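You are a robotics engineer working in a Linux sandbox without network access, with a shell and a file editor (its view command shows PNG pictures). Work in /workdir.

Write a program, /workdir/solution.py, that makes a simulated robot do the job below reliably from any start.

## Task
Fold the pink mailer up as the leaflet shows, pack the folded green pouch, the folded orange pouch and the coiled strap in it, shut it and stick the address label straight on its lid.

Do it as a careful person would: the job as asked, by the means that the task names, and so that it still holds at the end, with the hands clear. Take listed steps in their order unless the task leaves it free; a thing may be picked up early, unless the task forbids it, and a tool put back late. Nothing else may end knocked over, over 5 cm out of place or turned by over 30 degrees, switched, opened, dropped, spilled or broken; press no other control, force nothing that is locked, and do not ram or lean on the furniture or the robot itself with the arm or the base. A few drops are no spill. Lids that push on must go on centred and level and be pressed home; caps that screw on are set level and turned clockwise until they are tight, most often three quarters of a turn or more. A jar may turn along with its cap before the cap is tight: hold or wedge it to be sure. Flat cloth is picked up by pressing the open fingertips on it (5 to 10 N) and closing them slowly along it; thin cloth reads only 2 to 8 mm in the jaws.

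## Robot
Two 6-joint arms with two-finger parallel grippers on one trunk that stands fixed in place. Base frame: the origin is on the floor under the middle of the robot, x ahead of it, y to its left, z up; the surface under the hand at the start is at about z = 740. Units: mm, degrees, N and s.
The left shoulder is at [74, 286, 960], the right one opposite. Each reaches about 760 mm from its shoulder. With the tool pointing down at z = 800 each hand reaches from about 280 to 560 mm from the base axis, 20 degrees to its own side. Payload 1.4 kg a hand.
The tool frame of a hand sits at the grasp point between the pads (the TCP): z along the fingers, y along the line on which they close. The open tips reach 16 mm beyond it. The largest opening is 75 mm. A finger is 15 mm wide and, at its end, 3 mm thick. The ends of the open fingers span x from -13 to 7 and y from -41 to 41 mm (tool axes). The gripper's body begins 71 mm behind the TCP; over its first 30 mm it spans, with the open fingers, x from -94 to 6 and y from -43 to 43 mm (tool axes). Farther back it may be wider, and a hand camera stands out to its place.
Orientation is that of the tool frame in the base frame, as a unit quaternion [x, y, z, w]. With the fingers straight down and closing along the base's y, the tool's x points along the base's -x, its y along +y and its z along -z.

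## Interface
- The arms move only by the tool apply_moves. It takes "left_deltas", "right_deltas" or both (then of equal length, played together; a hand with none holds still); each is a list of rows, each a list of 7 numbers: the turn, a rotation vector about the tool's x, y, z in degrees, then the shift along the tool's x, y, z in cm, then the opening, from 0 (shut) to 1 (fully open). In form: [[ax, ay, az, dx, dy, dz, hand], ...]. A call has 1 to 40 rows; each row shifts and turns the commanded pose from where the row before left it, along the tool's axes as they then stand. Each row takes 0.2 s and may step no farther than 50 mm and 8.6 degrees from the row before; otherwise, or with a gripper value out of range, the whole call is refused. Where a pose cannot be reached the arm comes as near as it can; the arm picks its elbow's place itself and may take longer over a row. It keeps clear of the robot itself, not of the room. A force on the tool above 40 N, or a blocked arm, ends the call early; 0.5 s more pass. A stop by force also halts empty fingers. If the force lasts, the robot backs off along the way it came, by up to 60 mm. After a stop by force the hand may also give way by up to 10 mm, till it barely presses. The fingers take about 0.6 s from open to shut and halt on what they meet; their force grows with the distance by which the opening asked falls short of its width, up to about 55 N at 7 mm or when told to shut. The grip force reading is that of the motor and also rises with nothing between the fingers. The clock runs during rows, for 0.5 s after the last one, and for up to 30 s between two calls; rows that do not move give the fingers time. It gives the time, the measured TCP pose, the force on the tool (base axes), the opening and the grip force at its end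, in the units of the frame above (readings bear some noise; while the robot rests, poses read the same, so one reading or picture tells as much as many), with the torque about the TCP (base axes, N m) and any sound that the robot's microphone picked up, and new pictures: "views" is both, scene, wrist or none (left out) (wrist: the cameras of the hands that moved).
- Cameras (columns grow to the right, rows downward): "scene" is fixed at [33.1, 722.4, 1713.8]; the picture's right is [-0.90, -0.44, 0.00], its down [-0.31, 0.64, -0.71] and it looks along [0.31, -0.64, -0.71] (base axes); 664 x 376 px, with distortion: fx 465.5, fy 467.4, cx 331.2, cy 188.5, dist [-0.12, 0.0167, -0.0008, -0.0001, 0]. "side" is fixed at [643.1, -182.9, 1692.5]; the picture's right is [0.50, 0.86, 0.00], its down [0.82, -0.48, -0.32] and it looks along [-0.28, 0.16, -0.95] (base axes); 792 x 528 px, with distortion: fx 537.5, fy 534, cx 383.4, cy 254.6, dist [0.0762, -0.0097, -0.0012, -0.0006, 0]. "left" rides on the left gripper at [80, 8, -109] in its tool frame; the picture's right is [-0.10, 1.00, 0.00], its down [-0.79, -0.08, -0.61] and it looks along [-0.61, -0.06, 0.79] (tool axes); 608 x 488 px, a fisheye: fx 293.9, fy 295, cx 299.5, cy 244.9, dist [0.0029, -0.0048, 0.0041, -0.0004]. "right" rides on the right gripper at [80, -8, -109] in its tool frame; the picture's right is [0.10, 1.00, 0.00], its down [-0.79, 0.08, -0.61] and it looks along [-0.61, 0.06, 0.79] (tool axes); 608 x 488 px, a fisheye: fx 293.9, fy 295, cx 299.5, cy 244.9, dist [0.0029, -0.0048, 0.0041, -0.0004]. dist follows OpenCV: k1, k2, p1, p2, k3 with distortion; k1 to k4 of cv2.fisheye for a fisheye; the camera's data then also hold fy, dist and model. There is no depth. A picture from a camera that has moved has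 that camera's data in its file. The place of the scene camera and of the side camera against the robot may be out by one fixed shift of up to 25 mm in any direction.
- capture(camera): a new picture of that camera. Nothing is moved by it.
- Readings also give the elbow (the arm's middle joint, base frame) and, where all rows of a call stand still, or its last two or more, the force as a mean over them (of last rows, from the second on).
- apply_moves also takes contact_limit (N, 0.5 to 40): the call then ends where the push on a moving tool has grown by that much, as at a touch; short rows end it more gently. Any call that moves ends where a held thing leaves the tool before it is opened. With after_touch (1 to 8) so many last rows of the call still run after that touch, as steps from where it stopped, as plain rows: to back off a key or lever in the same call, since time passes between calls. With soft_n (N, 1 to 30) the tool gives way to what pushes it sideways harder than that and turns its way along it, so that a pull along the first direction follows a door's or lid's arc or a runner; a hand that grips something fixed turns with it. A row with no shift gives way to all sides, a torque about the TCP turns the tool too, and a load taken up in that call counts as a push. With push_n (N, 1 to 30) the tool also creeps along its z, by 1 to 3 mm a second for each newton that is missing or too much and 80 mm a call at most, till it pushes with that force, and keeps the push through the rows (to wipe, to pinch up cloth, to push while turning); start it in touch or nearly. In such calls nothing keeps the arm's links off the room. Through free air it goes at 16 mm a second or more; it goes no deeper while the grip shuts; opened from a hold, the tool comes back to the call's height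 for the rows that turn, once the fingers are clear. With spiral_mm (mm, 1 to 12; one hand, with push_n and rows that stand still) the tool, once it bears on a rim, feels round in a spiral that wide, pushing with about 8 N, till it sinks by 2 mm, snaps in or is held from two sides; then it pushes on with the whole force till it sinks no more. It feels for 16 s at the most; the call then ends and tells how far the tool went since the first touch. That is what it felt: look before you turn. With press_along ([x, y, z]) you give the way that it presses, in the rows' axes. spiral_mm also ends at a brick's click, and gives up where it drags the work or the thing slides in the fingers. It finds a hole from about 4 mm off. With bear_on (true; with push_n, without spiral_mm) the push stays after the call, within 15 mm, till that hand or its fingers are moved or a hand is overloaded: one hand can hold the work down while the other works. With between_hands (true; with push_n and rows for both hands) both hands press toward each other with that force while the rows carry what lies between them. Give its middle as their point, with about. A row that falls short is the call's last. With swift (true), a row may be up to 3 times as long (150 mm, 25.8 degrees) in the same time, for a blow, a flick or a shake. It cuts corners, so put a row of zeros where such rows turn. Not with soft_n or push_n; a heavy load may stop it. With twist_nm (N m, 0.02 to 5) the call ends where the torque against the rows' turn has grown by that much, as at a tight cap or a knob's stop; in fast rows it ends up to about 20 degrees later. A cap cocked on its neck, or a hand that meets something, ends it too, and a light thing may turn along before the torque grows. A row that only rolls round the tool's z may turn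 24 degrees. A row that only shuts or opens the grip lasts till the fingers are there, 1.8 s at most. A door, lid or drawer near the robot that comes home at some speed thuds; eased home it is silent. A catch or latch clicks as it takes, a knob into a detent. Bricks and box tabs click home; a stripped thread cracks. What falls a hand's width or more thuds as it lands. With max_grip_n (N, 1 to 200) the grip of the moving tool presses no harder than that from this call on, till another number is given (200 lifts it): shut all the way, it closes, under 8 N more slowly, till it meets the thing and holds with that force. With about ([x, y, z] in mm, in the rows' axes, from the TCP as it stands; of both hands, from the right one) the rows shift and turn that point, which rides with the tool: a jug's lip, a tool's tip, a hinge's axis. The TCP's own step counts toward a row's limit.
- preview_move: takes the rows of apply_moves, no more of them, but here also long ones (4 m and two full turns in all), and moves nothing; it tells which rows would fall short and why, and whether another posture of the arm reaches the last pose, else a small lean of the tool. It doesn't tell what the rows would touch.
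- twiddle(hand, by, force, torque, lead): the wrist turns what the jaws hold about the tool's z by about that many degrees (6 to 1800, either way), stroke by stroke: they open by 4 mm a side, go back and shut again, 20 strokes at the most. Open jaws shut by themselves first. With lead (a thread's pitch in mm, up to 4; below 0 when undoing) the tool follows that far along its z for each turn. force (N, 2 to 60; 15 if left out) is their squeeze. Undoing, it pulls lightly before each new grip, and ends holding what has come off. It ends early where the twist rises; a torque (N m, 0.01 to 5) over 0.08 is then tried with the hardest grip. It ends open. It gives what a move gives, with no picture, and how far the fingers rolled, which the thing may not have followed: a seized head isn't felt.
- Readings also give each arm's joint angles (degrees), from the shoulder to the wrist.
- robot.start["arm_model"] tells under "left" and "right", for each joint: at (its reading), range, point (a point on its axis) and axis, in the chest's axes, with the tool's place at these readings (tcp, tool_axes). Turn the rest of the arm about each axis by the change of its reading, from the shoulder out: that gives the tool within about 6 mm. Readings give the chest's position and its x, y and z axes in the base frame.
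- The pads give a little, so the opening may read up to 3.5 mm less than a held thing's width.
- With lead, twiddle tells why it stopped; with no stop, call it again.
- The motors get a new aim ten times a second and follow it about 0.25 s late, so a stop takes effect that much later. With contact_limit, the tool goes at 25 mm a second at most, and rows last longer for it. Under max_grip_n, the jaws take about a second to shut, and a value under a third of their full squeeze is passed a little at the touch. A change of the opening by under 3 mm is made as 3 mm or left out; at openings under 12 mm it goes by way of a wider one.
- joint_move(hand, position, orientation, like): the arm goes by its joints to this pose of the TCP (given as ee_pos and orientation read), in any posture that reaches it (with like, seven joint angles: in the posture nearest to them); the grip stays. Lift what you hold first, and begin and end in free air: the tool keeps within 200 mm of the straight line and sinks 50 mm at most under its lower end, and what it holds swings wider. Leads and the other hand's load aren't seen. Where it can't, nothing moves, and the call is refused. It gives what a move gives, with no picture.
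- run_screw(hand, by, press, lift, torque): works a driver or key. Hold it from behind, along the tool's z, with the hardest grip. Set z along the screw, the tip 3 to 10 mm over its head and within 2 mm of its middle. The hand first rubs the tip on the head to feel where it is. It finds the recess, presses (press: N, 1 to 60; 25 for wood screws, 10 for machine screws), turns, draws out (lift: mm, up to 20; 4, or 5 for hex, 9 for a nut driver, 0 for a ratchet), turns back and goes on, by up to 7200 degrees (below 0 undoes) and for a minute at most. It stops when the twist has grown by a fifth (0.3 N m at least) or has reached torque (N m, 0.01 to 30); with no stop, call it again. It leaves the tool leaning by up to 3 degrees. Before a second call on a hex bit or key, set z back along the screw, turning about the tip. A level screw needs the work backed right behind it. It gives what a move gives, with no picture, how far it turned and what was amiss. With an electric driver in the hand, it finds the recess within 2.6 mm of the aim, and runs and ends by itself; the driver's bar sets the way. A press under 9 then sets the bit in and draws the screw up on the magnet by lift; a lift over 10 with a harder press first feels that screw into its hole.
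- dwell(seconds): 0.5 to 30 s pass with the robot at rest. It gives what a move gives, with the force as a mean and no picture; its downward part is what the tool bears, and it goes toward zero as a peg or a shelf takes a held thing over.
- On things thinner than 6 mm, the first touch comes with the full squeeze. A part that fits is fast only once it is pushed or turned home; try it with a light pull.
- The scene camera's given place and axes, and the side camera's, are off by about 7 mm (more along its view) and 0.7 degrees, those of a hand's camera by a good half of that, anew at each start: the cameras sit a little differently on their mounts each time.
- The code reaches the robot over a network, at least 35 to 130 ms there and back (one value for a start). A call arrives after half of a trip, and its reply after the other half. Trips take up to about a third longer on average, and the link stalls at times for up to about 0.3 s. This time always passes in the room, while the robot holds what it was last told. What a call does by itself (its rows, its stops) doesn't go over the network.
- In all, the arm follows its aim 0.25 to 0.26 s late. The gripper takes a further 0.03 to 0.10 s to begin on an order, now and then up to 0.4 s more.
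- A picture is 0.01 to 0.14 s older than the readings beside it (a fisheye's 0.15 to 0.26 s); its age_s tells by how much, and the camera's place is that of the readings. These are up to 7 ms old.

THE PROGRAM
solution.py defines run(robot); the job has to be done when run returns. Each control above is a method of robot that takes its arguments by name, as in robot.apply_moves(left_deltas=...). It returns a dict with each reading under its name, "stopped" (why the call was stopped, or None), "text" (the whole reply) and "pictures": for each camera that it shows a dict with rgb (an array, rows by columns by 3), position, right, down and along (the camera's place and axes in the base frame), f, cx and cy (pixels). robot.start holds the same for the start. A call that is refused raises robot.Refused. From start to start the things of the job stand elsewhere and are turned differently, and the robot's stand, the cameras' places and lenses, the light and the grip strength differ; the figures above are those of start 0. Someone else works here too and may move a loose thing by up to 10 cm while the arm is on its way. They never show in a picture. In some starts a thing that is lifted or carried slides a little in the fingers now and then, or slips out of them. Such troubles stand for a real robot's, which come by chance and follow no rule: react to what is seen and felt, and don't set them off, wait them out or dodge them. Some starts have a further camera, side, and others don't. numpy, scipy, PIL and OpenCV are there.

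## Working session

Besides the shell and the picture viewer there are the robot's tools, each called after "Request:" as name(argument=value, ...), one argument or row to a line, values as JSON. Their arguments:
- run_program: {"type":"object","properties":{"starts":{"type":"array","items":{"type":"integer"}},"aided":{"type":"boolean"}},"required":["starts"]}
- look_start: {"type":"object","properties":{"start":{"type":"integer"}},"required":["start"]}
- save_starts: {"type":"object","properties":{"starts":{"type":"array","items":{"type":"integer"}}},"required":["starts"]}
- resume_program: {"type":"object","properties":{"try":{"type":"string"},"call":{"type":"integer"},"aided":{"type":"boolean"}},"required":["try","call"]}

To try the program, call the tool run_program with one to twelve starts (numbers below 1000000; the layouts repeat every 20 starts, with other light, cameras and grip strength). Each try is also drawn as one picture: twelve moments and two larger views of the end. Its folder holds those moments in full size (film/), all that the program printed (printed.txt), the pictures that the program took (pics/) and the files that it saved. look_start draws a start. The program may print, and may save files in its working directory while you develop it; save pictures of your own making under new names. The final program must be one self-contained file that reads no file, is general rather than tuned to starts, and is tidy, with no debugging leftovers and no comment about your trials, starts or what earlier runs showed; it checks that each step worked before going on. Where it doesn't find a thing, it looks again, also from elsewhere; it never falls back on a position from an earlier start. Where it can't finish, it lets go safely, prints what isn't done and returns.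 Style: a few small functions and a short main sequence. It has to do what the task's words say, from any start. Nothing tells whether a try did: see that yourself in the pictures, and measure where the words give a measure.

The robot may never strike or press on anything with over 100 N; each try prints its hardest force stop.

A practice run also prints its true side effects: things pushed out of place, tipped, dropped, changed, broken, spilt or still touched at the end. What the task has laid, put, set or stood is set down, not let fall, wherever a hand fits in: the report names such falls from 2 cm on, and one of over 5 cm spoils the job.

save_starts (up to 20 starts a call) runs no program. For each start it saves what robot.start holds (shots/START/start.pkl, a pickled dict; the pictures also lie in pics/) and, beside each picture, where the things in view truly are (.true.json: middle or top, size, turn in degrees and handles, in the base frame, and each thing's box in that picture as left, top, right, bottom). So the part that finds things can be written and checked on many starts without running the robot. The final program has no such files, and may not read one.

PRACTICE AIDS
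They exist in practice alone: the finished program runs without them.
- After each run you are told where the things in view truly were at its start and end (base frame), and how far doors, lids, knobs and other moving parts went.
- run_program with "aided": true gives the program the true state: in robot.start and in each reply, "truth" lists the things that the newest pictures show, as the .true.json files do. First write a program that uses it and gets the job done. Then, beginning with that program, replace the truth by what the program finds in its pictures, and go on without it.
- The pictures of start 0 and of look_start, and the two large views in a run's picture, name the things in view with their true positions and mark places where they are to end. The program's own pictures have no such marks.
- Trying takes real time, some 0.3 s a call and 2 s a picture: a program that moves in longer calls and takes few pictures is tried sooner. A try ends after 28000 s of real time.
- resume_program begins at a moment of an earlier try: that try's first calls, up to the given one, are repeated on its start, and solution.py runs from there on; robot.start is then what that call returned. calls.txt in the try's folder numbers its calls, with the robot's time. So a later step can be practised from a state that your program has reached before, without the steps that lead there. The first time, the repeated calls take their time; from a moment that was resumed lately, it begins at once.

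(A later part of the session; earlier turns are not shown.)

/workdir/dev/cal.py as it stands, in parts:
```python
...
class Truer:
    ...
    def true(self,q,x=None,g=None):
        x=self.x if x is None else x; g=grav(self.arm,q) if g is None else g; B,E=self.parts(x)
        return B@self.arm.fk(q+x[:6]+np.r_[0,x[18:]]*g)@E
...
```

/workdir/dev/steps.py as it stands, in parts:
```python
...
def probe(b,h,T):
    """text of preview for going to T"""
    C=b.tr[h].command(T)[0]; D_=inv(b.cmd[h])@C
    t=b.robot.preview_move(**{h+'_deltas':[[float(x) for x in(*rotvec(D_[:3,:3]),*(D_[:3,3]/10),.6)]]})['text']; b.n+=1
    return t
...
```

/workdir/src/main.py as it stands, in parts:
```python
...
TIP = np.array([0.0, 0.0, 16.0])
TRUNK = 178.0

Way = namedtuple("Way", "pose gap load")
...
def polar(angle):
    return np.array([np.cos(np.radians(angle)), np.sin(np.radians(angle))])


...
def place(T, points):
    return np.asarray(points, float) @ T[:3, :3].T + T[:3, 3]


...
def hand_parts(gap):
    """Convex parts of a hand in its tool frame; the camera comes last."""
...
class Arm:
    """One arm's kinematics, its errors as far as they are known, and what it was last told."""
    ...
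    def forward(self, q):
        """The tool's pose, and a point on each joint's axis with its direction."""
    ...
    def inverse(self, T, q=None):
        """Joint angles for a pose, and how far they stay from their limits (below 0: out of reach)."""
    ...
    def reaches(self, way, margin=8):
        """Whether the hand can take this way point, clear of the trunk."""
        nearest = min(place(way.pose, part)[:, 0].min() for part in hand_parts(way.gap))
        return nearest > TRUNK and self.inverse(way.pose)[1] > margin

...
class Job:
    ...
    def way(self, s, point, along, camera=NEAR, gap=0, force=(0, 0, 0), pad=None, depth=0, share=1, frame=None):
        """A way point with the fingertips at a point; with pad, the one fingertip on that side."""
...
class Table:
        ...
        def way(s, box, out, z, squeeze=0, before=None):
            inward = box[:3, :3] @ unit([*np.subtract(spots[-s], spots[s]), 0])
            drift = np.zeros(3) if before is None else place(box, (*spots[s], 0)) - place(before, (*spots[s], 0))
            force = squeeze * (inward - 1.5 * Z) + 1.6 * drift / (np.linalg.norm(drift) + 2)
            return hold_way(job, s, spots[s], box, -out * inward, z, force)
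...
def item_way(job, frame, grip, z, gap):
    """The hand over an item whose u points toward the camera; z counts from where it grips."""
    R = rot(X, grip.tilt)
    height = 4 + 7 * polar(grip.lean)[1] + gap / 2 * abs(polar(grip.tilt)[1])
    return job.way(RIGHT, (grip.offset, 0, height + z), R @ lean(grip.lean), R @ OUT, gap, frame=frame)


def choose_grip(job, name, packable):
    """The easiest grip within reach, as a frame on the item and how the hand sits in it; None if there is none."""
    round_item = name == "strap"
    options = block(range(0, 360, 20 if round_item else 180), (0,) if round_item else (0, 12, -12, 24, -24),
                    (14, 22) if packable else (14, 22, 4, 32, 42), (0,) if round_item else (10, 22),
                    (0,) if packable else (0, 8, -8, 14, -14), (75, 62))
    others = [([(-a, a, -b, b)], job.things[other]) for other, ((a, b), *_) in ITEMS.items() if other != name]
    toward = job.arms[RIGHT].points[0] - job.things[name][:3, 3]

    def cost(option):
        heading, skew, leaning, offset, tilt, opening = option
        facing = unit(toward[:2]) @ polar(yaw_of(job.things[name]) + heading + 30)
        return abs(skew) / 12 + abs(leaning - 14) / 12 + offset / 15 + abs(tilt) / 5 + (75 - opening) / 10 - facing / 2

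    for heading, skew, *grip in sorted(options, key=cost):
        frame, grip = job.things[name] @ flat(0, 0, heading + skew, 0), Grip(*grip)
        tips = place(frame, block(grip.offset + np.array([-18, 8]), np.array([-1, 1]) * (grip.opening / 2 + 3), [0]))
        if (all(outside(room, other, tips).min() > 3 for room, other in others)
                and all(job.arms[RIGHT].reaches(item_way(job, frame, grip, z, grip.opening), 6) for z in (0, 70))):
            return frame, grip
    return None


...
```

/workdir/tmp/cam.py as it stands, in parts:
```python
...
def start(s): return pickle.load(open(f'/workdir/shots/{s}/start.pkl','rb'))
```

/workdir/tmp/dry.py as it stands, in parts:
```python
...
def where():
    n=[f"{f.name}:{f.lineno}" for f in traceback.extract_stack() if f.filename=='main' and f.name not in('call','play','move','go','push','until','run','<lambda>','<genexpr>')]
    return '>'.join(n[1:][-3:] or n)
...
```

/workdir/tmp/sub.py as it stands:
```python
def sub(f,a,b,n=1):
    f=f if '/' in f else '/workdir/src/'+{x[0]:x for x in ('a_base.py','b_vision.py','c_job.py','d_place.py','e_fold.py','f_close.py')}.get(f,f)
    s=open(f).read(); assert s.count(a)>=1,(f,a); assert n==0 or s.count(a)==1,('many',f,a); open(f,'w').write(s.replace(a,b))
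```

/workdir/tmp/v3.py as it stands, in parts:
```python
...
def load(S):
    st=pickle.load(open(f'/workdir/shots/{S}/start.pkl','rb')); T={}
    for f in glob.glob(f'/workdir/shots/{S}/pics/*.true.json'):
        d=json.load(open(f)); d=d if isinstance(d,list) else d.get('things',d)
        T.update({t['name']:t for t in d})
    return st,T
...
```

```bash
cd /workdir; cat > tmp/q5.py <<'EOF'
exec(open('/workdir/tmp/env.py').read())
P=pickle.load(open('runs/070_start1/probe.pkl','rb'))
print(len(P)); print(P[0][-1][:700])
st=pickle.load(open('shots/1/start.pkl','rb')); arm=Arm(st,1)
for y,ln,cb,z,Ts,text in P:
    m=re.search(r"row (\d+)[^\n;]*?would meet the robot's body",text)
    first=re.findall(r"rows? (\d+)[^:]*: ([^\n;]{0,40})",text)[:1]
    if m:
        k=max(int(m.group(1))-2,0); T=Ts[k]
        parts=hand_parts(75); V=[place(T,p) for p in parts]
        q,mg=arm.inverse(T); _,pts,_=arm.forward(q)
        bar=[np.hypot(np.maximum(v[:,0]-110,0),np.maximum(np.abs(v[:,2]-890)-30,0)).min().round() for v in V]
        print(y,ln,cb,z,'k',k,T[:3,3].round(),'minx',[int(v[:,0].min()) for v in V[3:]],'cam',place(T,(80,0,-112)).round(),'bar',bar[3:],'wr',pts[4].round(),round(mg),first)
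    else:
        print(y,ln,cb,z,'none',first)
EOF
python tmp/q5.py | cut -c1-260
```

```text
120
right hand would fall short: row 31, 32, 33 (row 31: the arm would meet the robot's body; short by 9.0 mm and 0.0 degrees; no clear posture reaches the last pose from here)
0 -15 180 0 k 29 [152.  -0. 760.] minx [147, 161, 187, 76] cam [104.   0. 889.] bar [np.float64(61.0), np.float64(63.0), np.float64(77.0), np.float64(0.0)] wr [257.  33. 904.] 51 [('31', "the arm would meet the robot's body")]
0 -15 180 80 none [('2', 'joint 4 at its end (1 is at the shoulder')]
0 -15 225 0 none [('2', 'joint 4 at its end (1 is at the shoulder')]
0 -15 225 80 none [('2', 'joint 4 at its end (1 is at the shoulder')]
0 -15 270 0 k 22 [208.   0. 760.] minx [246, 175, 196, 209] cam [237. -80. 869.] bar [np.float64(158.0), np.float64(71.0), np.float64(87.0), np.float64(100.0)] wr [271.  78. 916.] 42 [('24', "the arm would meet the robot's body")]
0 -15 270 80 none [('2', 'joint 4 at its end (1 is at the shoulder')]
0 0 180 0 k 27 [164.   0. 761.] minx [157, 157, 172, 59] cam [ 84.   0. 873.] bar [np.float64(55.0), np.float64(47.0), np.float64(62.0), np.float64(0.0)] wr [225.  35. 927.] 54 [('29', "the arm would meet the robot's body")]
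0 0 180 80 k 27 [164.   0. 841.] minx [157, 157, 172, 59] cam [ 84.   0. 953.] bar [np.float64(47.0), np.float64(47.0), np.float64(67.0), np.float64(21.0)] wr [ 225.   35. 1007.] 42 [('29', "the arm would meet the robot's body")]
0 0 225 0 k 22 [204.   0. 761.] minx [225, 163, 181, 112] cam [147. -57. 873.] bar [np.float64(119.0), np.float64(54.0), np.float64(71.0), np.float64(2.0)] wr [254.  66. 927.] 53 [('24', "the arm would meet the robot's body")]
0 0 225 80 k 23 [196.   0. 841.] minx [217, 155, 173, 104] cam [139. -57. 953.] bar [np.float64(108.0), np.float64(46.0), np.float64(68.0), np.float64(21.0)] wr [ 245.   66. 1007.] 38 [('25', "the arm would meet the robot's body")]
0 0 270 0 k 20 [220.   0. 761.] minx [257, 170, 180, 194] cam [220. -80. 873.] bar [np.float64(150.0), np.float64(60.0), np.float64(70.0), np.float64(85.0)] wr [237.  80. 927.] 52 [('22', "the arm would meet the robot's body")]
0 0 270 80 k 22 [204.   0. 841.] minx [241, 154, 164, 178] cam [204. -80. 953.] bar [np.float64(132.0), np.float64(44.0), np.float64(60.0), np.float64(72.0)] wr [ 220.   80. 1007.] 38 [('24', "the arm would meet the robot's body")]
0 15 180 0 k 11 [288.   0. 760.] minx [262, 253, 243, 151] cam [182.   0. 848.] bar [np.float64(157.0), np.float64(144.0), np.float64(139.0), np.float64(41.0)] wr [311.  31. 938.] 63 [('13', "the arm would meet the robot's body")]
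0 15 180 80 k 26 [168.   0. 840.] minx [142, 133, 123, 31] cam [ 62.   0. 928.] bar [np.float64(33.0), np.float64(31.0), np.float64(45.0), np.float64(0.0)] wr [ 180.   37. 1016.] 47 [('28', "the arm would meet the robot's body")]
0 15 225 0 k 16 [249.  -3. 760.] minx [257, 189, 189, 134] cam [174. -78. 848.] bar [np.float64(152.0), np.float64(80.0), np.float64(87.0), np.float64(25.0)] wr [269.  29. 942.] 57 [('18', "the arm would meet the robot's body")]
0 15 225 80 k 22 [201.  -3. 840.] minx [209, 141, 141, 86] cam [126. -78. 928.] bar [np.float64(100.0), np.float64(38.0), np.float64(55.0), np.float64(0.0)] wr [ 217.   31. 1022.] 57 [('24', "the arm would meet the robot's body")]
0 15 270 0 k 17 [240.   0. 760.] minx [257, 164, 149, 180] cam [211. -80. 869.] bar [np.float64(150.0), np.float64(56.0), np.float64(46.0), np.float64(71.0)] wr [212.  80. 925.] 61 [('19', "the arm would meet the robot's body")]
0 15 270 80 k 20 [216.   0. 840.] minx [233, 140, 125, 156] cam [187. -80. 949.] bar [np.float64(124.0), np.float64(32.0), np.float64(42.0), np.float64(57.0)] wr [ 186.   81. 1004.] 46 [('22', "the arm would meet the robot's body")]
0 32 180 0 k 8 [308.   0. 759.] minx [264, 245, 208, 146] cam [180.   0. 811.] bar [np.float64(161.0), np.float64(137.0), np.float64(99.0), np.float64(56.0)] wr [277.  31. 935.] 57 [('10', "the arm would meet the robot's body")]
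0 32 180 80 k 24 [180.   0. 839.] minx [136, 117, 80, 18] cam [ 52.   0. 891.] bar [np.float64(26.0), np.float64(9.0), np.float64(24.0), np.float64(0.0)] wr [ 137.   38. 1008.] 43 [('26', "the arm would meet the robot's body")]
0 32 225 0 k 14 [262.  -6. 759.] minx [258, 183, 163, 130] cam [172. -96. 811.] bar [np.float64(155.0), np.float64(75.0), np.float64(55.0), np.float64(47.0)] wr [245. -14. 943.] 39 [('16', "the arm would meet the robot's body")]
0 32 225 80 k 21 [206.  -6. 839.] minx [202, 127, 107, 74] cam [116. -96. 891.] bar [np.float64(92.0), np.float64(18.0), np.float64(35.0), np.float64(0.0)] wr [ 184.  -11. 1022.] 39 [('23', "the arm would meet the robot's body")]
0 32 270 0 k 15 [252.   0. 759.] minx [246, 153, 111, 158] cam [192. -80. 854.] bar [np.float64(138.0), np.float64(58.0), np.float64(2.0), np.float64(49.0)] wr [175.  81. 907.] 58 [('17', "the arm would meet the robot's body")]
0 32 270 80 k 16 [244.   0. 839.] minx [238, 145, 103, 150] cam [184. -80. 934.] bar [np.float64(128.0), np.float64(35.0), np.float64(44.0), np.float64(45.0)] wr [166.  81. 986.] 56 [('18', "the arm would meet the robot's body")]
-120 -15 180 0 k 29 [ 152. -120.  760.] minx [147, 161, 187, 76] cam [ 104. -120.  889.] bar [np.float64(61.0), np.float64(63.0), np.float64(77.0), np.float64(0.0)] wr [265. -93. 902.] 38 [('31', "the arm would meet the robot's body")]
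-120 -15 180 80 k 27 [ 168. -120.  840.] minx [163, 177, 203, 92] cam [ 120. -120.  969.] bar [np.float64(54.0), np.float64(67.0), np.float64(95.0), np.float64(44.0)] wr [282. -94. 982.] 39 [('29', "the arm would meet the robot's body")]
-120 -15 225 0 k 23 [ 199. -117.  760.] minx [222, 170, 195, 127] cam [ 165. -151.  889.] bar [np.float64(127.0), np.float64(68.0), np.float64(85.0), np.float64(18.0)] wr [284. -28. 899.] 47 [('25', "the arm would meet the robot's body")]
-120 -15 225 80 k 24 [ 191. -117.  840.] minx [214, 162, 187, 119] cam [ 157. -151.  969.] bar [np.float64(105.0), np.float64(52.0), np.float64(80.0), np.float64(45.0)] wr [275. -27. 979.] 31 [('26', "the arm would meet the robot's body")]
-120 -15 270 0 k 22 [ 208. -120.  760.] minx [246, 175, 196, 209] cam [ 237. -200.  869.] bar [np.float64(158.0), np.float64(71.0), np.float64(87.0), np.float64(100.0)] wr [277. -47. 914.] 49 [('24', "the arm would meet the robot's body")]
-120 -15 270 80 k 23 [ 200. -120.  840.] minx [238, 167, 188, 201] cam [ 229. -200.  949.] bar [np.float64(130.0), np.float64(58.0), np.float64(85.0), np.float64(95.0)] wr [268. -46. 994.] 36 [('25', "the arm would meet the robot's body")]
-120 0 180 0 k 27 [ 164. -120.  761.] minx [157, 157, 172, 59] cam [  84. -120.  873.] bar [np.float64(55.0), np.float64(47.0), np.float64(62.0), np.float64(0.0)] wr [233. -90. 927.] 31 [('29', "the arm would meet the robot's body")]
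-120 0 180 80 k 27 [ 164. -120.  841.] minx [157, 157, 172, 59] cam [  84. -120.  953.] bar [np.float64(47.0), np.float64(47.0), np.float64(67.0), np.float64(21.0)] wr [ 233.  -90. 1007.] 38 [('29', "the arm would meet the robot's body")]
-120 0 225 0 k 21 [ 212. -120.  761.] minx [233, 171, 189, 120] cam [ 155. -177.  873.] bar [np.float64(127.0), np.float64(62.0), np.float64(79.0), np.float64(10.0)] wr [269. -59. 927.] 42 [('23', "the arm would meet the robot's body")]
-120 0 225 80 k 23 [ 196. -120.  841.] minx [217, 155, 173, 104] cam [ 139. -177.  953.] bar [np.float64(108.0), np.float64(46.0), np.float64(68.0), np.float64(21.0)] wr [ 252.  -58. 1007.] 45 [('25', "the arm would meet the robot's body")]
-120 0 270 0 k 20 [ 220. -120.  761.] minx [257, 170, 180, 194] cam [ 220. -200.  873.] bar [np.float64(150.0), np.float64(60.0), np.float64(70.0), np.float64(85.0)] wr [243. -44. 927.] 41 [('22', "the arm would meet the robot's body")]
-120 0 270 80 k 22 [ 204. -120.  841.] minx [241, 154, 164, 178] cam [ 204. -200.  953.] bar [np.float64(132.0), np.float64(44.0), np.float64(60.0), np.float64(72.0)] wr [ 226.  -43. 1007.] 45 [('24', "the arm would meet the robot's body")]
-120 15 180 0 k 11 [ 288. -120.  760.] minx [262, 253, 243, 151] cam [ 182. -120.  848.] bar [np.float64(157.0), np.float64(144.0), np.float64(139.0), np.float64(41.0)] wr [318. -96. 940.] 41 [('13', "the arm would meet the robot's body")]
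-120 15 180 80 k 26 [ 168. -120.  840.] minx [142, 133, 123, 31] cam [  62. -120.  928.] bar [np.float64(33.0), np.float64(31.0), np.float64(45.0), np.float64(0.0)] wr [ 187.  -87. 1018.] 31 [('28', "the arm would meet the robot's body")]
-120 15 225 0 k 16 [ 249. -123.  760.] minx [257, 189, 189, 134] cam [ 174. -198.  848.] bar [np.float64(152.0), np.float64(80.0), np.float64(87.0), np.float64(25.0)] wr [277. -98. 942.] 33 [('18', "the arm would meet the robot's body")]
-120 15 225 80 k 22 [ 201. -123.  840.] minx [209, 141, 141, 86] cam [ 126. -198.  928.] bar [np.float64(100.0), np.float64(38.0), np.float64(55.0), np.float64(0.0)] wr [ 225.  -94. 1022.] 33 [('24', "the arm would meet the robot's body")]
-120 15 270 0 k 17 [ 240. -120.  760.] minx [257, 164, 149, 180] cam [ 211. -200.  869.] bar [np.float64(150.0), np.float64(56.0), np.float64(46.0), np.float64(71.0)] wr [218. -43. 926.] 35 [('19', "the arm would meet the robot's body")]
-120 15 270 80 k 20 [ 216. -120.  840.] minx [233, 140, 125, 156] cam [ 187. -200.  949.] bar [np.float64(124.0), np.float64(32.0), np.float64(42.0), np.float64(57.0)] wr [ 191.  -41. 1006.] 39 [('22', "the arm would meet the robot's body")]
-120 32 180 0 k 8 [ 308. -120.  759.] minx [264, 245, 208, 146] cam [ 180. -120.  811.] bar [np.float64(161.0), np.float64(137.0), np.float64(99.0), np.float64(56.0)] wr [283. -96. 939.] 31 [('10', "the arm would meet the robot's body")]
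-120 32 180 80 k 24 [ 180. -120.  839.] minx [136, 117, 80, 18] cam [  52. -120.  891.] bar [np.float64(26.0), np.float64(9.0), np.float64(24.0), np.float64(0.0)] wr [ 142.  -84. 1011.] 25 [('26', "the arm would meet the robot's body")]
-120 32 225 0 k 14 [ 262. -126.  759.] minx [258, 183, 163, 130] cam [ 172. -216.  811.] bar [np.float64(155.0), np.float64(75.0), np.float64(55.0), np.float64(47.0)] wr [ 252. -141.  943.] 17 [('16', "the arm would meet the robot's body")]
-120 32 225 80 k 21 [ 206. -126.  839.] minx [202, 127, 107, 74] cam [ 116. -216.  891.] bar [np.float64(92.0), np.float64(18.0), np.float64(35.0), np.float64(0.0)] wr [ 191. -136. 1023.] 17 [('23', "the arm would meet the robot's body")]
-120 32 270 0 k 15 [ 252. -120.  759.] minx [246, 153, 111, 158] cam [ 192. -200.  854.] bar [np.float64(138.0), np.float64(58.0), np.float64(2.0), np.float64(49.0)] wr [180. -41. 910.] 29 [('17', "the arm would meet the robot's body")]
-120 32 270 80 k 16 [ 244. -120.  839.] minx [238, 145, 103, 150] cam [ 184. -200.  934.] bar [np.float64(128.0), np.float64(35.0), np.float64(44.0), np.float64(45.0)] wr [171. -41. 989.] 33 [('18', "the arm would meet the robot's body")]
-220 -15 180 0 k 29 [ 152. -220.  760.] minx [147, 161, 187, 76] cam [ 104. -220.  889.] bar [np.float64(61.0), np.float64(63.0), np.float64(77.0), np.float64(0.0)] wr [ 272. -205.  900.] 25 [('31', "the arm would meet the robot's body")]
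-220 -15 180 80 k 27 [ 168. -220.  840.] minx [163, 177, 203, 92] cam [ 120. -220.  969.] bar [np.float64(54.0), np.float64(67.0), np.float64(95.0), np.float64(44.0)] wr [ 289. -206.  980.] 34 [('29', "the arm would meet the robot's body")]
-220 -15 225 0 k 23 [ 199. -217.  760.] minx [222, 170, 195, 127] cam [ 165. -251.  889.] bar [np.float64(127.0), np.float64(68.0), np.float64(85.0), np.float64(18.0)] wr [ 291. -135.  899.] 38 [('25', "the arm would meet the robot's body")]
-220 -15 225 80 k 23 [ 199. -217.  840.] minx [222, 170, 195, 127] cam [ 165. -251.  969.] bar [np.float64(113.0), np.float64(60.0), np.float64(88.0), np.float64(48.0)] wr [ 291. -135.  979.] 36 [('25', "the arm would meet the robot's body")]
-220 -15 270 0 k 22 [ 208. -220.  760.] minx [246, 175, 196, 209] cam [ 237. -300.  869.] bar [np.float64(158.0), np.float64(71.0), np.float64(87.0), np.float64(100.0)] wr [ 284. -155.  912.] 33 [('24', "the arm would meet the robot's body")]
-220 -15 270 80 k 23 [ 200. -220.  840.] minx [238, 167, 188, 201] cam [ 229. -300.  949.] bar [np.float64(130.0), np.float64(58.0), np.float64(85.0), np.float64(95.0)] wr [ 275. -155.  992.] 36 [('25', "the arm would meet the robot's body")]
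-220 0 180 0 k 24 [ 188. -220.  761.] minx [181, 181, 196, 83] cam [ 108. -220.  873.] bar [np.float64(77.0), np.float64(71.0), np.float64(86.0), np.float64(0.0)] wr [ 268. -204.  927.] 21 [('26', "the arm would meet the robot's body")]
-220 0 180 80 k 27 [ 164. -220.  841.] minx [157, 157, 172, 59] cam [  84. -220.  953.] bar [np.float64(47.0), np.float64(47.0), np.float64(67.0), np.float64(21.0)] wr [ 243. -202. 1007.] 25 [('29', "the arm would meet the robot's body")]
-220 0 225 0 k 21 [ 212. -220.  761.] minx [233, 171, 189, 120] cam [ 155. -277.  873.] bar [np.float64(127.0), np.float64(62.0), np.float64(79.0), np.float64(10.0)] wr [ 277. -169.  927.] 26 [('23', "the arm would meet the robot's body")]
-220 0 225 80 k 23 [ 196. -220.  841.] minx [217, 155, 173, 104] cam [ 139. -277.  953.] bar [np.float64(108.0), np.float64(46.0), np.float64(68.0), np.float64(21.0)] wr [ 260. -167. 1007.] 31 [('25', "the arm would meet the robot's body")]
-220 0 270 0 k 20 [ 220. -220.  761.] minx [257, 170, 180, 194] cam [ 220. -300.  873.] bar [np.float64(150.0), np.float64(60.0), np.float64(70.0), np.float64(85.0)] wr [ 252. -152.  927.] 24 [('22', "the arm would meet the robot's body")]
-220 0 270 80 k 22 [ 204. -220.  841.] minx [241, 154, 164, 178] cam [ 204. -300.  953.] bar [np.float64(132.0), np.float64(44.0), np.float64(60.0), np.float64(72.0)] wr [ 234. -150. 1007.] 29 [('24', "the arm would meet the robot's body")]
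-220 15 180 0 k 11 [ 288. -220.  760.] minx [262, 253, 243, 151] cam [ 182. -220.  848.] bar [np.float64(157.0), np.float64(144.0), np.float64(139.0), np.float64(41.0)] wr [ 323. -208.  942.] 29 [('13', "the arm would meet the robot's body")]
-220 15 180 80 k 26 [ 168. -220.  840.] minx [142, 133, 123, 31] cam [  62. -220.  928.] bar [np.float64(33.0), np.float64(31.0), np.float64(45.0), np.float64(0.0)] wr [ 198. -197. 1020.] 17 [('28', "the arm would meet the robot's body")]
-220 15 225 0 k 16 [ 249. -223.  760.] minx [257, 189, 189, 134] cam [ 174. -298.  848.] bar [np.float64(152.0), np.float64(80.0), np.float64(87.0), np.float64(25.0)] wr [ 284. -209.  942.] 20 [('18', "the arm would meet the robot's body")]
-220 15 225 80 k 22 [ 201. -223.  840.] minx [209, 141, 141, 86] cam [ 126. -298.  928.] bar [np.float64(100.0), np.float64(38.0), np.float64(55.0), np.float64(0.0)] wr [ 235. -205. 1022.] 21 [('24', "the arm would meet the robot's body")]
-220 15 270 0 k 17 [ 240. -220.  760.] minx [257, 164, 149, 180] cam [ 211. -300.  869.] bar [np.float64(150.0), np.float64(56.0), np.float64(46.0), np.float64(71.0)] wr [ 226. -150.  929.] 16 [('19', "the arm would meet the robot's body")]
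-220 15 270 80 k 20 [ 216. -220.  840.] minx [233, 140, 125, 156] cam [ 187. -300.  949.] bar [np.float64(124.0), np.float64(32.0), np.float64(42.0), np.float64(57.0)] wr [ 200. -147. 1008.] 21 [('22', "the arm would meet the robot's body")]
-220 32 180 0 k 8 [ 308. -220.  759.] minx [264, 245, 208, 146] cam [ 180. -220.  811.] bar [np.float64(161.0), np.float64(137.0), np.float64(99.0), np.float64(56.0)] wr [ 288. -208.  942.] 17 [('10', "the arm would meet the robot's body")]
-220 32 180 80 k 17 [ 236. -220.  839.] minx [192, 173, 136, 74] cam [ 108. -220.  891.] bar [np.float64(82.0), np.float64(64.0), np.float64(78.0), np.float64(0.0)] wr [ 214. -202. 1021.] 13 [('19', "the arm would meet the robot's body")]
-220 32 225 0 k 14 [ 262. -226.  759.] minx [258, 183, 163, 130] cam [ 172. -316.  811.] bar [np.float64(155.0), np.float64(75.0), np.float64(55.0), np.float64(47.0)] wr [ 260. -254.  941.] 8 [('16', "the arm would meet the robot's body")]
-220 32 225 80 k 21 [ 206. -226.  839.] minx [202, 127, 107, 74] cam [ 116. -316.  891.] bar [np.float64(92.0), np.float64(18.0), np.float64(35.0), np.float64(0.0)] wr [ 203. -251. 1022.] 9 [('23', "the arm would meet the robot's body")]
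-220 32 270 0 k 15 [ 252. -220.  759.] minx [246, 153, 111, 158] cam [ 192. -300.  854.] bar [np.float64(138.0), np.float64(58.0), np.float64(2.0), np.float64(49.0)] wr [ 187. -148.  914.] 7 [('17', "the arm would meet the robot's body")]
-220 32 270 80 k 16 [ 244. -220.  839.] minx [238, 145, 103, 150] cam [ 184. -300.  934.] bar [np.float64(128.0), np.float64(35.0), np.float64(44.0), np.float64(45.0)] wr [ 178. -147.  994.] 13 [('18', "the arm would meet the robot's body")]
-300 -15 180 0 k 28 [ 160. -300.  760.] minx [155, 169, 195, 84] cam [ 112. -300.  889.] bar [np.float64(68.0), np.float64(70.0), np.float64(85.0), np.float64(0.0)] wr [ 284. -300.  899.] 23 [('30', "the arm would meet the robot's body")]
-300 -15 180 80 k 24 [ 192. -300.  840.] minx [187, 201, 227, 116] cam [ 144. -300.  969.] bar [np.float64(78.0), np.float64(91.0), np.float64(119.0), np.float64(45.0)] wr [ 316. -300.  979.] 36 [('26', "the arm would meet the robot's body")]
-300 -15 225 0 k 23 [ 199. -297.  760.] minx [222, 170, 195, 127] cam [ 165. -331.  889.] bar [np.float64(127.0), np.float64(68.0), np.float64(85.0), np.float64(18.0)] wr [ 296. -225.  900.] 29 [('25', "the arm would meet the robot's body")]
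-300 -15 225 80 k 23 [ 199. -297.  840.] minx [222, 170, 195, 127] cam [ 165. -331.  969.] bar [np.float64(113.0), np.float64(60.0), np.float64(88.0), np.float64(48.0)] wr [ 296. -225.  980.] 34 [('25', "the arm would meet the robot's body")]
-300 -15 270 0 k 22 [ 208. -300.  760.] minx [246, 175, 196, 209] cam [ 237. -380.  869.] bar [np.float64(158.0), np.float64(71.0), np.float64(87.0), np.float64(100.0)] wr [ 289. -248.  911.] 26 [('24', "the arm would meet the robot's body")]
-300 -15 270 80 k 23 [ 200. -300.  840.] minx [238, 167, 188, 201] cam [ 229. -380.  949.] bar [np.float64(130.0), np.float64(58.0), np.float64(85.0), np.float64(95.0)] wr [ 281. -247.  991.] 31 [('25', "the arm would meet the robot's body")]
-300 0 180 0 k 23 [ 196. -300.  761.] minx [189, 189, 204, 91] cam [ 116. -300.  873.] bar [np.float64(84.0), np.float64(79.0), np.float64(94.0), np.float64(0.0)] wr [ 279. -300.  927.] 19 [('25', "the arm would meet the robot's body")]
-300 0 180 80 k 20 [ 220. -300.  841.] minx [213, 213, 228, 115] cam [ 140. -300.  953.] bar [np.float64(103.0), np.float64(103.0), np.float64(121.0), np.float64(22.0)] wr [ 303. -300. 1007.] 32 [('22', "the arm would meet the robot's body")]
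-300 0 225 0 k 21 [ 212. -300.  761.] minx [233, 171, 189, 120] cam [ 155. -357.  873.] bar [np.float64(127.0), np.float64(62.0), np.float64(79.0), np.float64(10.0)] wr [ 282. -263.  927.] 20 [('23', "the arm would meet the robot's body")]
-300 0 225 80 k 23 [ 196. -300.  841.] minx [217, 155, 173, 104] cam [ 139. -357.  953.] bar [np.float64(108.0), np.float64(46.0), np.float64(68.0), np.float64(21.0)] wr [ 266. -262. 1007.] 25 [('25', "the arm would meet the robot's body")]
-300 0 270 0 k 20 [ 220. -300.  761.] minx [257, 170, 180, 194] cam [ 220. -380.  873.] bar [np.float64(150.0), np.float64(60.0), np.float64(70.0), np.float64(85.0)] wr [ 259. -246.  927.] 15 [('22', "the arm would meet the robot's body")]
-300 0 270 80 k 22 [ 204. -300.  841.] minx [241, 154, 164, 178] cam [ 204. -380.  953.] bar [np.float64(132.0), np.float64(44.0), np.float64(60.0), np.float64(72.0)] wr [ 242. -245. 1007.] 22 [('24', "the arm would meet the robot's body")]
-300 15 180 0 k 11 [ 288. -300.  760.] minx [262, 253, 243, 151] cam [ 182. -300.  848.] bar [np.float64(157.0), np.float64(144.0), np.float64(139.0), np.float64(41.0)] wr [ 325. -300.  942.] 25 [('13', "the arm would meet the robot's body")]
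-300 15 180 80 k 16 [ 248. -300.  840.] minx [222, 213, 203, 111] cam [ 142. -300.  928.] bar [np.float64(113.0), np.float64(106.0), np.float64(121.0), np.float64(11.0)] wr [ 285. -300. 1022.] 25 [('18', "the arm would meet the robot's body")]
-300 15 225 0 k 16 [ 249. -303.  760.] minx [257, 189, 189, 134] cam [ 174. -378.  848.] bar [np.float64(152.0), np.float64(80.0), np.float64(87.0), np.float64(25.0)] wr [ 288. -304.  939.] 18 [('18', "the arm would meet the robot's body")]
-300 15 225 80 k 22 [ 201. -303.  840.] minx [209, 141, 141, 86] cam [ 126. -378.  928.] bar [np.float64(100.0), np.float64(38.0), np.float64(55.0), np.float64(0.0)] wr [ 240. -305. 1019.] 18 [('24', "the arm would meet the robot's body")]
-300 15 270 0 k 17 [ 240. -300.  760.] minx [257, 164, 149, 180] cam [ 211. -380.  869.] bar [np.float64(150.0), np.float64(56.0), np.float64(46.0), np.float64(71.0)] wr [ 234. -244.  931.] 6 [('19', "the arm would meet the robot's body")]
-300 15 270 80 k 20 [ 216. -300.  840.] minx [233, 140, 125, 156] cam [ 187. -380.  949.] bar [np.float64(124.0), np.float64(32.0), np.float64(42.0), np.float64(57.0)] wr [ 209. -242. 1010.] 13 [('22', "the arm would meet the robot's body")]
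-300 32 180 0 k 8 [ 308. -300.  759.] minx [264, 245, 208, 146] cam [ 180. -300.  811.] bar [np.float64(161.0), np.float64(137.0), np.float64(99.0), np.float64(56.0)] wr [ 290. -300.  944.] 13 [('10', "the arm would meet the robot's body")]
-300 32 180 80 k 15 [ 252. -300.  839.] minx [208, 189, 152, 90] cam [ 124. -300.  891.] bar [np.float64(98.0), np.float64(80.0), np.float64(93.0), np.float64(0.0)] wr [ 234. -300. 1024.] 11 [('17', "the arm would meet the robot's body")]
-300 32 225 0 k 14 [ 262. -306.  759.] minx [258, 183, 163, 130] cam [ 172. -396.  811.] bar [np.float64(155.0), np.float64(75.0), np.float64(55.0), np.float64(47.0)] wr [ 263. -351.  935.] 11 [('16', "the arm would meet the robot's body")]
-300 32 225 80 k 21 [ 206. -306.  839.] minx [202, 127, 107, 74] cam [ 116. -396.  891.] bar [np.float64(92.0), np.float64(18.0), np.float64(35.0), np.float64(0.0)] wr [ 206. -356. 1012.] 13 [('23', "the arm would meet the robot's body")]
-300 32 270 0 none [('14', 'joint 3 at its end (1 is at the shoulder')]
-300 32 270 80 k 16 [ 244. -300.  839.] minx [238, 145, 103, 150] cam [ 184. -380.  934.] bar [np.float64(128.0), np.float64(35.0), np.float64(44.0), np.float64(45.0)] wr [ 187. -242.  999.] 3 [('18', "the arm would meet the robot's body")]
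-400 -15 180 0 k 29 [ 152. -400.  760.] minx [147, 161, 187, 76] cam [ 104. -400.  889.] bar [np.float64(61.0), np.float64(63.0), np.float64(77.0), np.float64(0.0)] wr [ 271. -419.  900.] 27 [('31', "the arm would meet the robot's body")]
-400 -15 180 80 k 27 [ 168. -400.  840.] minx [163, 177, 203, 92] cam [ 120. -400.  969.] bar [np.float64(54.0), np.float64(67.0), np.float64(95.0), np.float64(44.0)] wr [ 288. -418.  980.] 36 [('29', "the arm would meet the robot's body")]
-400 -15 225 0 k 23 [ 199. -397.  760.] minx [222, 170, 195, 127] cam [ 165. -431.  889.] bar [np.float64(127.0), np.float64(68.0), np.float64(85.0), np.float64(18.0)] wr [ 298. -344.  904.] 26 [('25', "the arm would meet the robot's body")]
-400 -15 225 80 k 23 [ 199. -397.  840.] minx [222, 170, 195, 127] cam [ 165. -431.  969.] bar [np.float64(113.0), np.float64(60.0), np.float64(88.0), np.float64(48.0)] wr [ 298. -344.  984.] 32 [('25', "the arm would meet the robot's body")]
-400 -15 270 0 k 22 [ 208. -400.  760.] minx [246, 175, 196, 209] cam [ 237. -480.  869.] bar [np.float64(158.0), np.float64(71.0), np.float64(87.0), np.float64(100.0)] wr [ 288. -367.  911.] 12 [('24', "the arm would meet the robot's body")]
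-400 -15 270 80 k 23 [ 200. -400.  840.] minx [238, 167, 188, 201] cam [ 229. -480.  949.] bar [np.float64(130.0), np.float64(58.0), np.float64(85.0), np.float64(95.0)] wr [ 280. -367.  991.] 12 [('25', "the arm would meet the robot's body")]
-400 0 180 0 k 26 [ 172. -400.  761.] minx [165, 165, 180, 67] cam [  92. -400.  873.] bar [np.float64(62.0), np.float64(55.0), np.float64(70.0), np.float64(0.0)] wr [ 249. -422.  927.] 20 [('28', "the arm would meet the robot's body")]
-400 0 180 80 k 27 [ 164. -400.  841.] minx [157, 157, 172, 59] cam [  84. -400.  953.] bar [np.float64(47.0), np.float64(47.0), np.float64(67.0), np.float64(21.0)] wr [ 241. -423. 1007.] 27 [('29', "the arm would meet the robot's body")]
-400 0 225 0 k 21 [ 212. -400.  761.] minx [233, 171, 189, 120] cam [ 155. -457.  873.] bar [np.float64(127.0), np.float64(62.0), np.float64(79.0), np.float64(10.0)] wr [ 280. -383.  927.] 22 [('23', "the arm would meet the robot's body")]
-400 0 225 80 k 23 [ 196. -400.  841.] minx [217, 155, 173, 104] cam [ 139. -457.  953.] bar [np.float64(108.0), np.float64(46.0), np.float64(68.0), np.float64(21.0)] wr [ 264. -384. 1007.] 27 [('25', "the arm would meet the robot's body")]
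-400 0 270 0 k 20 [ 220. -400.  761.] minx [257, 170, 180, 194] cam [ 220. -480.  873.] bar [np.float64(150.0), np.float64(60.0), np.float64(70.0), np.float64(85.0)] wr [ 258. -369.  927.] 9 [('22', "the arm would meet the robot's body")]
-400 0 270 80 k 22 [ 204. -400.  841.] minx [241, 154, 164, 178] cam [ 204. -480.  953.] bar [np.float64(132.0), np.float64(44.0), np.float64(60.0), np.float64(72.0)] wr [ 241. -370. 1007.] 7 [('24', "the arm would meet the robot's body")]
-400 15 180 0 k 11 [ 288. -400.  760.] minx [262, 253, 243, 151] cam [ 182. -400.  848.] bar [np.float64(157.0), np.float64(144.0), np.float64(139.0), np.float64(41.0)] wr [ 322. -416.  942.] 31 [('13', "the arm would meet the robot's body")]
-400 15 180 80 k 26 [ 168. -400.  840.] minx [142, 133, 123, 31] cam [  62. -400.  928.] bar [np.float64(33.0), np.float64(31.0), np.float64(45.0), np.float64(0.0)] wr [ 196. -427. 1020.] 19 [('28', "the arm would meet the robot's body")]
-400 15 225 0 k 20 [ 217. -403.  760.] minx [225, 157, 157, 102] cam [ 142. -478.  848.] bar [np.float64(121.0), np.float64(48.0), np.float64(60.0), np.float64(0.0)] wr [ 250. -425.  934.] 20 [('22', "the arm would meet the robot's body")]
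-400 15 225 80 k 22 [ 201. -403.  840.] minx [209, 141, 141, 86] cam [ 126. -478.  928.] bar [np.float64(100.0), np.float64(38.0), np.float64(55.0), np.float64(0.0)] wr [ 233. -427. 1014.] 26 [('24', "the arm would meet the robot's body")]
-400 15 270 0 k 17 [ 240. -400.  760.] minx [257, 164, 149, 180] cam [ 211. -480.  869.] bar [np.float64(150.0), np.float64(56.0), np.float64(46.0), np.float64(71.0)] wr [ 233. -371.  930.] 7 [('19', "the arm would meet the robot's body")]
-400 15 270 80 k 20 [ 216. -400.  840.] minx [233, 140, 125, 156] cam [ 187. -480.  949.] bar [np.float64(124.0), np.float64(32.0), np.float64(42.0), np.float64(57.0)] wr [ 208. -373. 1010.] 3 [('22', "the arm would meet the robot's body")]
-400 32 180 0 k 8 [ 308. -400.  759.] minx [264, 245, 208, 146] cam [ 180. -400.  811.] bar [np.float64(161.0), np.float64(137.0), np.float64(99.0), np.float64(56.0)] wr [ 287. -416.  942.] 19 [('10', "the arm would meet the robot's body")]
-400 32 180 80 k 22 [ 196. -400.  839.] minx [152, 133, 96, 34] cam [  68. -400.  891.] bar [np.float64(42.0), np.float64(24.0), np.float64(39.0), np.float64(0.0)] wr [ 168. -428. 1017.] 12 [('24', "the arm would meet the robot's body")]
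-400 32 225 0 k 18 [ 230. -406.  759.] minx [226, 151, 131, 98] cam [ 140. -496.  811.] bar [np.float64(125.0), np.float64(44.0), np.float64(25.0), np.float64(43.0)] wr [ 222. -471.  922.] 22 [('20', "the arm would meet the robot's body")]
-400 32 225 80 k 21 [ 206. -406.  839.] minx [202, 127, 107, 74] cam [ 116. -496.  891.] bar [np.float64(92.0), np.float64(18.0), np.float64(35.0), np.float64(0.0)] wr [ 195. -473. 1000.] 20 [('23', "the arm would meet the robot's body")]
-400 32 270 0 none [('15', 'joint 3 at its end (1 is at the shoulder')]
-400 32 270 80 k 16 [ 244. -400.  839.] minx [238, 145, 103, 150] cam [ 184. -480.  934.] bar [np.float64(128.0), np.float64(35.0), np.float64(44.0), np.float64(45.0)] wr [ 186. -374.  998.] 2 [('18', "the arm would meet the robot's body")]
```

```bash
cd /workdir
cat > tmp/q3.py <<'EOF'
import json,glob
for S in range(20):
    TR={}
    for f in glob.glob(f'/workdir/shots/{S}/pics/*.true.json'): TR.update({t['name']:t for t in json.load(open(f))['things']})
    print(S,' '.join(f"{k}({TR[n]['centre'][0]:.0f},{TR[n]['centre'][1]:.0f},{TR[n]['yaw']:.0f})" for k,n in dict(M="pink mailer",G="folded green pouch",O="folded orange pouch",S="coiled strap",L="address label").items()),[f"{n[:4]}({t['centre'][0]:.0f},{t['centre'][1]:.0f})" for n,t in TR.items() if 'leaf' in n])
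EOF
python tmp/q3.py
```

```text
0 M(322,18,-101) G(537,-334,-61) O(294,-346,-180) S(521,-231,83) L(503,215,-86) []
1 M(390,30,-79) G(590,-368,-75) O(447,-394,95) S(584,-140,-96) L(617,230,-74) []
2 M(386,62,-87) G(393,-261,-82) O(282,-381,-125) S(514,-123,172) L(563,319,-85) []
3 M(331,190,-98) G(597,-19,33) O(414,-257,73) S(288,-168,-82) L(636,461,-56) []
4 M(447,64,-76) G(686,-60,18) O(635,-327,23) S(368,-267,-122) L(580,397,-115) []
5 M(429,-98,22) G(445,-383,-138) O(319,-340,15) S(621,-200,158) L(398,289,-101) []
6 M(347,92,-85) G(486,-96,-116) O(464,-235,79) S(638,-176,63) L(532,389,-86) []
7 M(373,73,-71) G(603,-192,157) O(429,-267,166) S(681,-70,79) L(565,396,-108) []
8 M(270,82,-106) G(364,-282,103) O(226,-296,157) S(231,-198,-46) L(428,273,-83) []
9 M(310,214,-94) G(414,-67,-103) O(514,-87,99) S(216,-46,-65) L(409,485,-86) []
10 M(313,71,-98) G(635,-221,103) O(494,-282,-168) S(522,-165,-100) L(445,348,-122) []
11 M(441,37,-71) G(677,-193,-27) O(480,-387,-152) S(487,-268,-118) L(625,338,-78) []
12 M(342,41,-82) G(376,-414,169) O(498,-323,3) S(363,-241,-155) L(516,321,-85) []
13 M(328,44,-49) G(425,-292,-15) O(245,-319,27) S(283,-223,-165) L(467,376,-89) []
14 M(431,176,-72) G(508,-114,164) O(662,-55,115) S(311,-196,137) L(676,428,-87) []
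15 M(380,85,-78) G(600,-187,40) O(467,-198,-178) S(599,-76,105) L(617,423,-97) []
16 M(354,82,-103) G(510,-167,-38) O(474,-340,120) S(265,-231,19) L(471,352,-121) []
17 M(432,53,-83) G(533,-237,-147) O(525,-388,-115) S(322,-145,-45) L(642,353,-117) []
18 M(214,204,-100) G(400,-127,40) O(253,-200,75) S(281,-27,30) L(400,443,-69) []
19 M(395,160,-99) G(588,-133,-104) O(592,-265,10) S(493,-86,62) L(516,347,-54) []
```

```bash
cd /workdir; cat > tmp/e1.py <<'EOF'
exec(open('/workdir/tmp/sub.py').read())
sub('a','TRUNK = 178.0\n','')
sub('a','''        nearest = min(place(way.pose, part)[:, 0].min() for part in hand_parts(way.gap))
        return nearest > TRUNK and self.inverse(way.pose)[1] > margin''','''        x, _, z = place(way.pose, np.vstack(hand_parts(way.gap))).T
        return (x > np.where(z < 855, 168, 125)).all() and self.inverse(way.pose)[1] > margin''')
sub('d','height = 4 + 7 * polar(grip.lean)[1] + gap / 2 * abs(polar(grip.tilt)[1])','height = 4 + 7 * abs(polar(grip.lean)[1]) + gap / 2 * abs(polar(grip.tilt)[1])')
sub('d','(14, 22) if packable else (14, 22, 4, 32, 42), (0,) if round_item else (10, 22),','(14, 22, 6) if packable else (14, 22, 4, 32, 42, -6, -16), (0,) if round_item else (10, 22),')
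EOF
python tmp/e1.py; (for S in 0 8 9 13 18; do timeout 500 python tmp/dry.py $S > tmp/dry_$S.txt 2>&1 & if [ $((S%2)) = 0 ]; then wait; fi; done; wait); for S in 0 8 9 13 18; do cut -c1-170 tmp/dry_$S.txt | head -40; done
```

```text
== start 0 {'green pouch': '(522,-340,118)', 'orange pouch': '(284,-347,-178)', 'strap': '(514,-232,0)', 'label': '(495,211,-88)', 'mailer': '(314,15,-102)'}
stations (375,-165,-90) (385,-165,-90)
  67 58 set_aside orange pouch (314,15,-102)
   -> (330,-618,160)
  80 70 set_aside green pouch (314,15,-102)
   -> (522,-340,118)
  93 82 set_aside green pouch (314,15,-102)
   -> (522,-340,118)
 104 94 set_aside green pouch (314,15,-102)
   -> (522,-340,118)
Stopped: could not set the green pouch aside. Not done: make room, fold walls, fold sides, pack, close mailer, label mailer.
    let_go:788 n=8 l:ik=4,j3,7
    let_go:790 n=1 l:ik=4,j3,0
time 129 calls 114 cpu 2
== start 8 {'green pouch': '(353,-289,101)', 'orange pouch': '(215,-301,157)', 'strap': '(222,-199,0)', 'label': '(430,265,-84)', 'mailer': '(270,77,-107)'}
    travel:715 n=21 r:bar=43,20
    travel:715 n=21 r:bar=43,20
stations (305,-165,-90) (385,-180,-90)
  70 58 set_aside orange pouch (270,77,-107)
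    set_aside:1145>pick:1111 n=3 r:bar=23,2
    set_aside:1145>pick:1112 n=2 r:bar=23,0
    set_aside:1145>pick:1114 n=6 r:bar=23,0
    set_aside:1154 n=2 r:bar=23,0
    set_aside:1156>travel:715 n=9 r:bar=37,0
   -> (342,-630,-169)
  84 70 set_aside green pouch (270,77,-107)
   -> (353,-289,101)
  97 82 set_aside green pouch (270,77,-107)
   -> (353,-289,101)
 109 94 set_aside green pouch (270,77,-107)
   -> (353,-289,101)
Stopped: could not set the green pouch aside. Not done: make room, fold walls, fold sides, pack, close mailer, label mailer.
    let_go:788 n=8 l:ik=4,j3,7
    let_go:790 n=1 l:ik=4,j3,0
time 134 calls 114 cpu 2
== start 9 {'green pouch': '(401,-79,76)', 'orange pouch': '(498,-102,100)', 'strap': '(207,-68,0)', 'label': '(407,475,-87)', 'mailer': '(304,206,-96)'}
stations (335,0,-90) (395,0,-90)
  70 58 set_aside orange pouch (304,206,-96)
   -> (486,-450,-169)
  86 70 set_aside green pouch (304,206,-96)
   -> (360,-450,-177)
 100 82 set_aside strap (304,206,-96)
    set_aside:1145>pick:1111 n=3 r:bar=24,2
    set_aside:1145>pick:1112 n=2 r:bar=24,0
    set_aside:1145>pick:1114 n=6 r:bar=24,0
    set_aside:1154 n=2 r:bar=24,0
    set_aside:1156>travel:715 n=12 r:bar=32,0
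   -> (312,-546,166)
 121 98 slide_blank (304,206,-96)
    lift_front:1399 n=9 r:bar=35,8
    lift_front:1401 n=4 r:bar=40,0
    lift_front:1402 n=11 r:bar=44,0
    bend_front:1421>travel:715 n=6 r:bar=44,5
    bend_front:1422 n=4 r:bar=33,0
    bend_front:1426 n=14 r:bar=41,12
    stick_label:1827>take_label:1806 n=2 l:bar=43,1
    stick_label:1827>take_label:1807 n=5 l:bar=41,0
The mailer is folded, packed, shut and labelled.
time 835 calls 495 cpu 14
== start 13 {'green pouch': '(425,-292,-15)', 'orange pouch': '(245,-319,27)', 'strap': '(283,-223,-165)', 'label': '(467,376,-89)', 'mailer': '(328,44,-49)'}
stations (255,-30,-90) (385,-60,-90)
  68 58 set_aside orange pouch (328,44,-49)
    set_aside:1145>pick:1101>travel:715 n=4 r:bar=42,3
    set_aside:1145>pick:1111 n=3 r:bar=33,2
    set_aside:1145>pick:1112 n=2 r:bar=33,0
    set_aside:1145>pick:1114 n=6 r:bar=33,0
    set_aside:1154 n=2 r:bar=33,0
    set_aside:1156>travel:715 n=1 r:bar=33,0
    set_aside:1159 n=3 r:bar=33,0
    set_aside:1161 n=6 r:bar=33,0
   -> (245,-319,-153)
  80 70 set_aside orange pouch (328,44,-49)
    set_aside:1145>pick:1101>travel:715 n=1 r:bar=42,0
    set_aside:1145>pick:1111 n=3 r:bar=33,2
    set_aside:1145>pick:1112 n=2 r:bar=33,0
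    set_aside:1145>pick:1114 n=6 r:bar=33,0
    set_aside:1154 n=2 r:bar=33,0
    set_aside:1156>travel:715 n=1 r:bar=33,0
    set_aside:1159 n=3 r:bar=33,0
    set_aside:1161 n=6 r:bar=33,0
   -> (245,-319,-153)
  91 82 set_aside orange pouch (328,44,-49)
    set_aside:1145>pick:1101>travel:715 n=1 r:bar=42,0
    set_aside:1145>pick:1111 n=3 r:bar=33,2
    set_aside:1145>pick:1112 n=2 r:bar=33,0
    set_aside:1145>pick:1114 n=6 r:bar=33,0
    set_aside:1154 n=2 r:bar=33,0
    set_aside:1156>travel:715 n=1 r:bar=33,0
    set_aside:1159 n=3 r:bar=33,0
    set_aside:1161 n=6 r:bar=33,0
   -> (245,-319,-153)
Stopped: could not set the orange pouch aside. Not done: make room, fold walls, fold sides, pack, close mailer, label mailer.
    let_go:788 n=8 l:ik=4,j3,7
    let_go:790 n=1 l:ik=4,j3,0
time 114 calls 102 cpu 3
== start 18 {'green pouch': '(400,-127,40)', 'orange pouch': '(253,-200,75)', 'strap': '(281,-27,30)', 'label': '(400,443,-69)', 'mailer': '(214,204,-100)'}
stations (355,-30,-90) (385,-30,-90)
  68 58 set_aside orange pouch (214,204,-100)
   -> (444,-486,-176)
  83 70 set_aside green pouch (214,204,-100)
   -> (400,-127,-140)
  96 82 set_aside green pouch (214,204,-100)
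   -> (400,-127,-140)
 108 94 set_aside green pouch (214,204,-100)
   -> (400,-127,-140)
Stopped: could not set the green pouch aside. Not done: make room, fold walls, fold sides, pack, close mailer, label mailer.
    let_go:788 n=8 l:ik=4,j3,7
    let_go:790 n=1 l:ik=4,j3,0
    rest:755>travel:715 n=12 l:ik=-16,j5,11
time 130 calls 114 cpu 4
```

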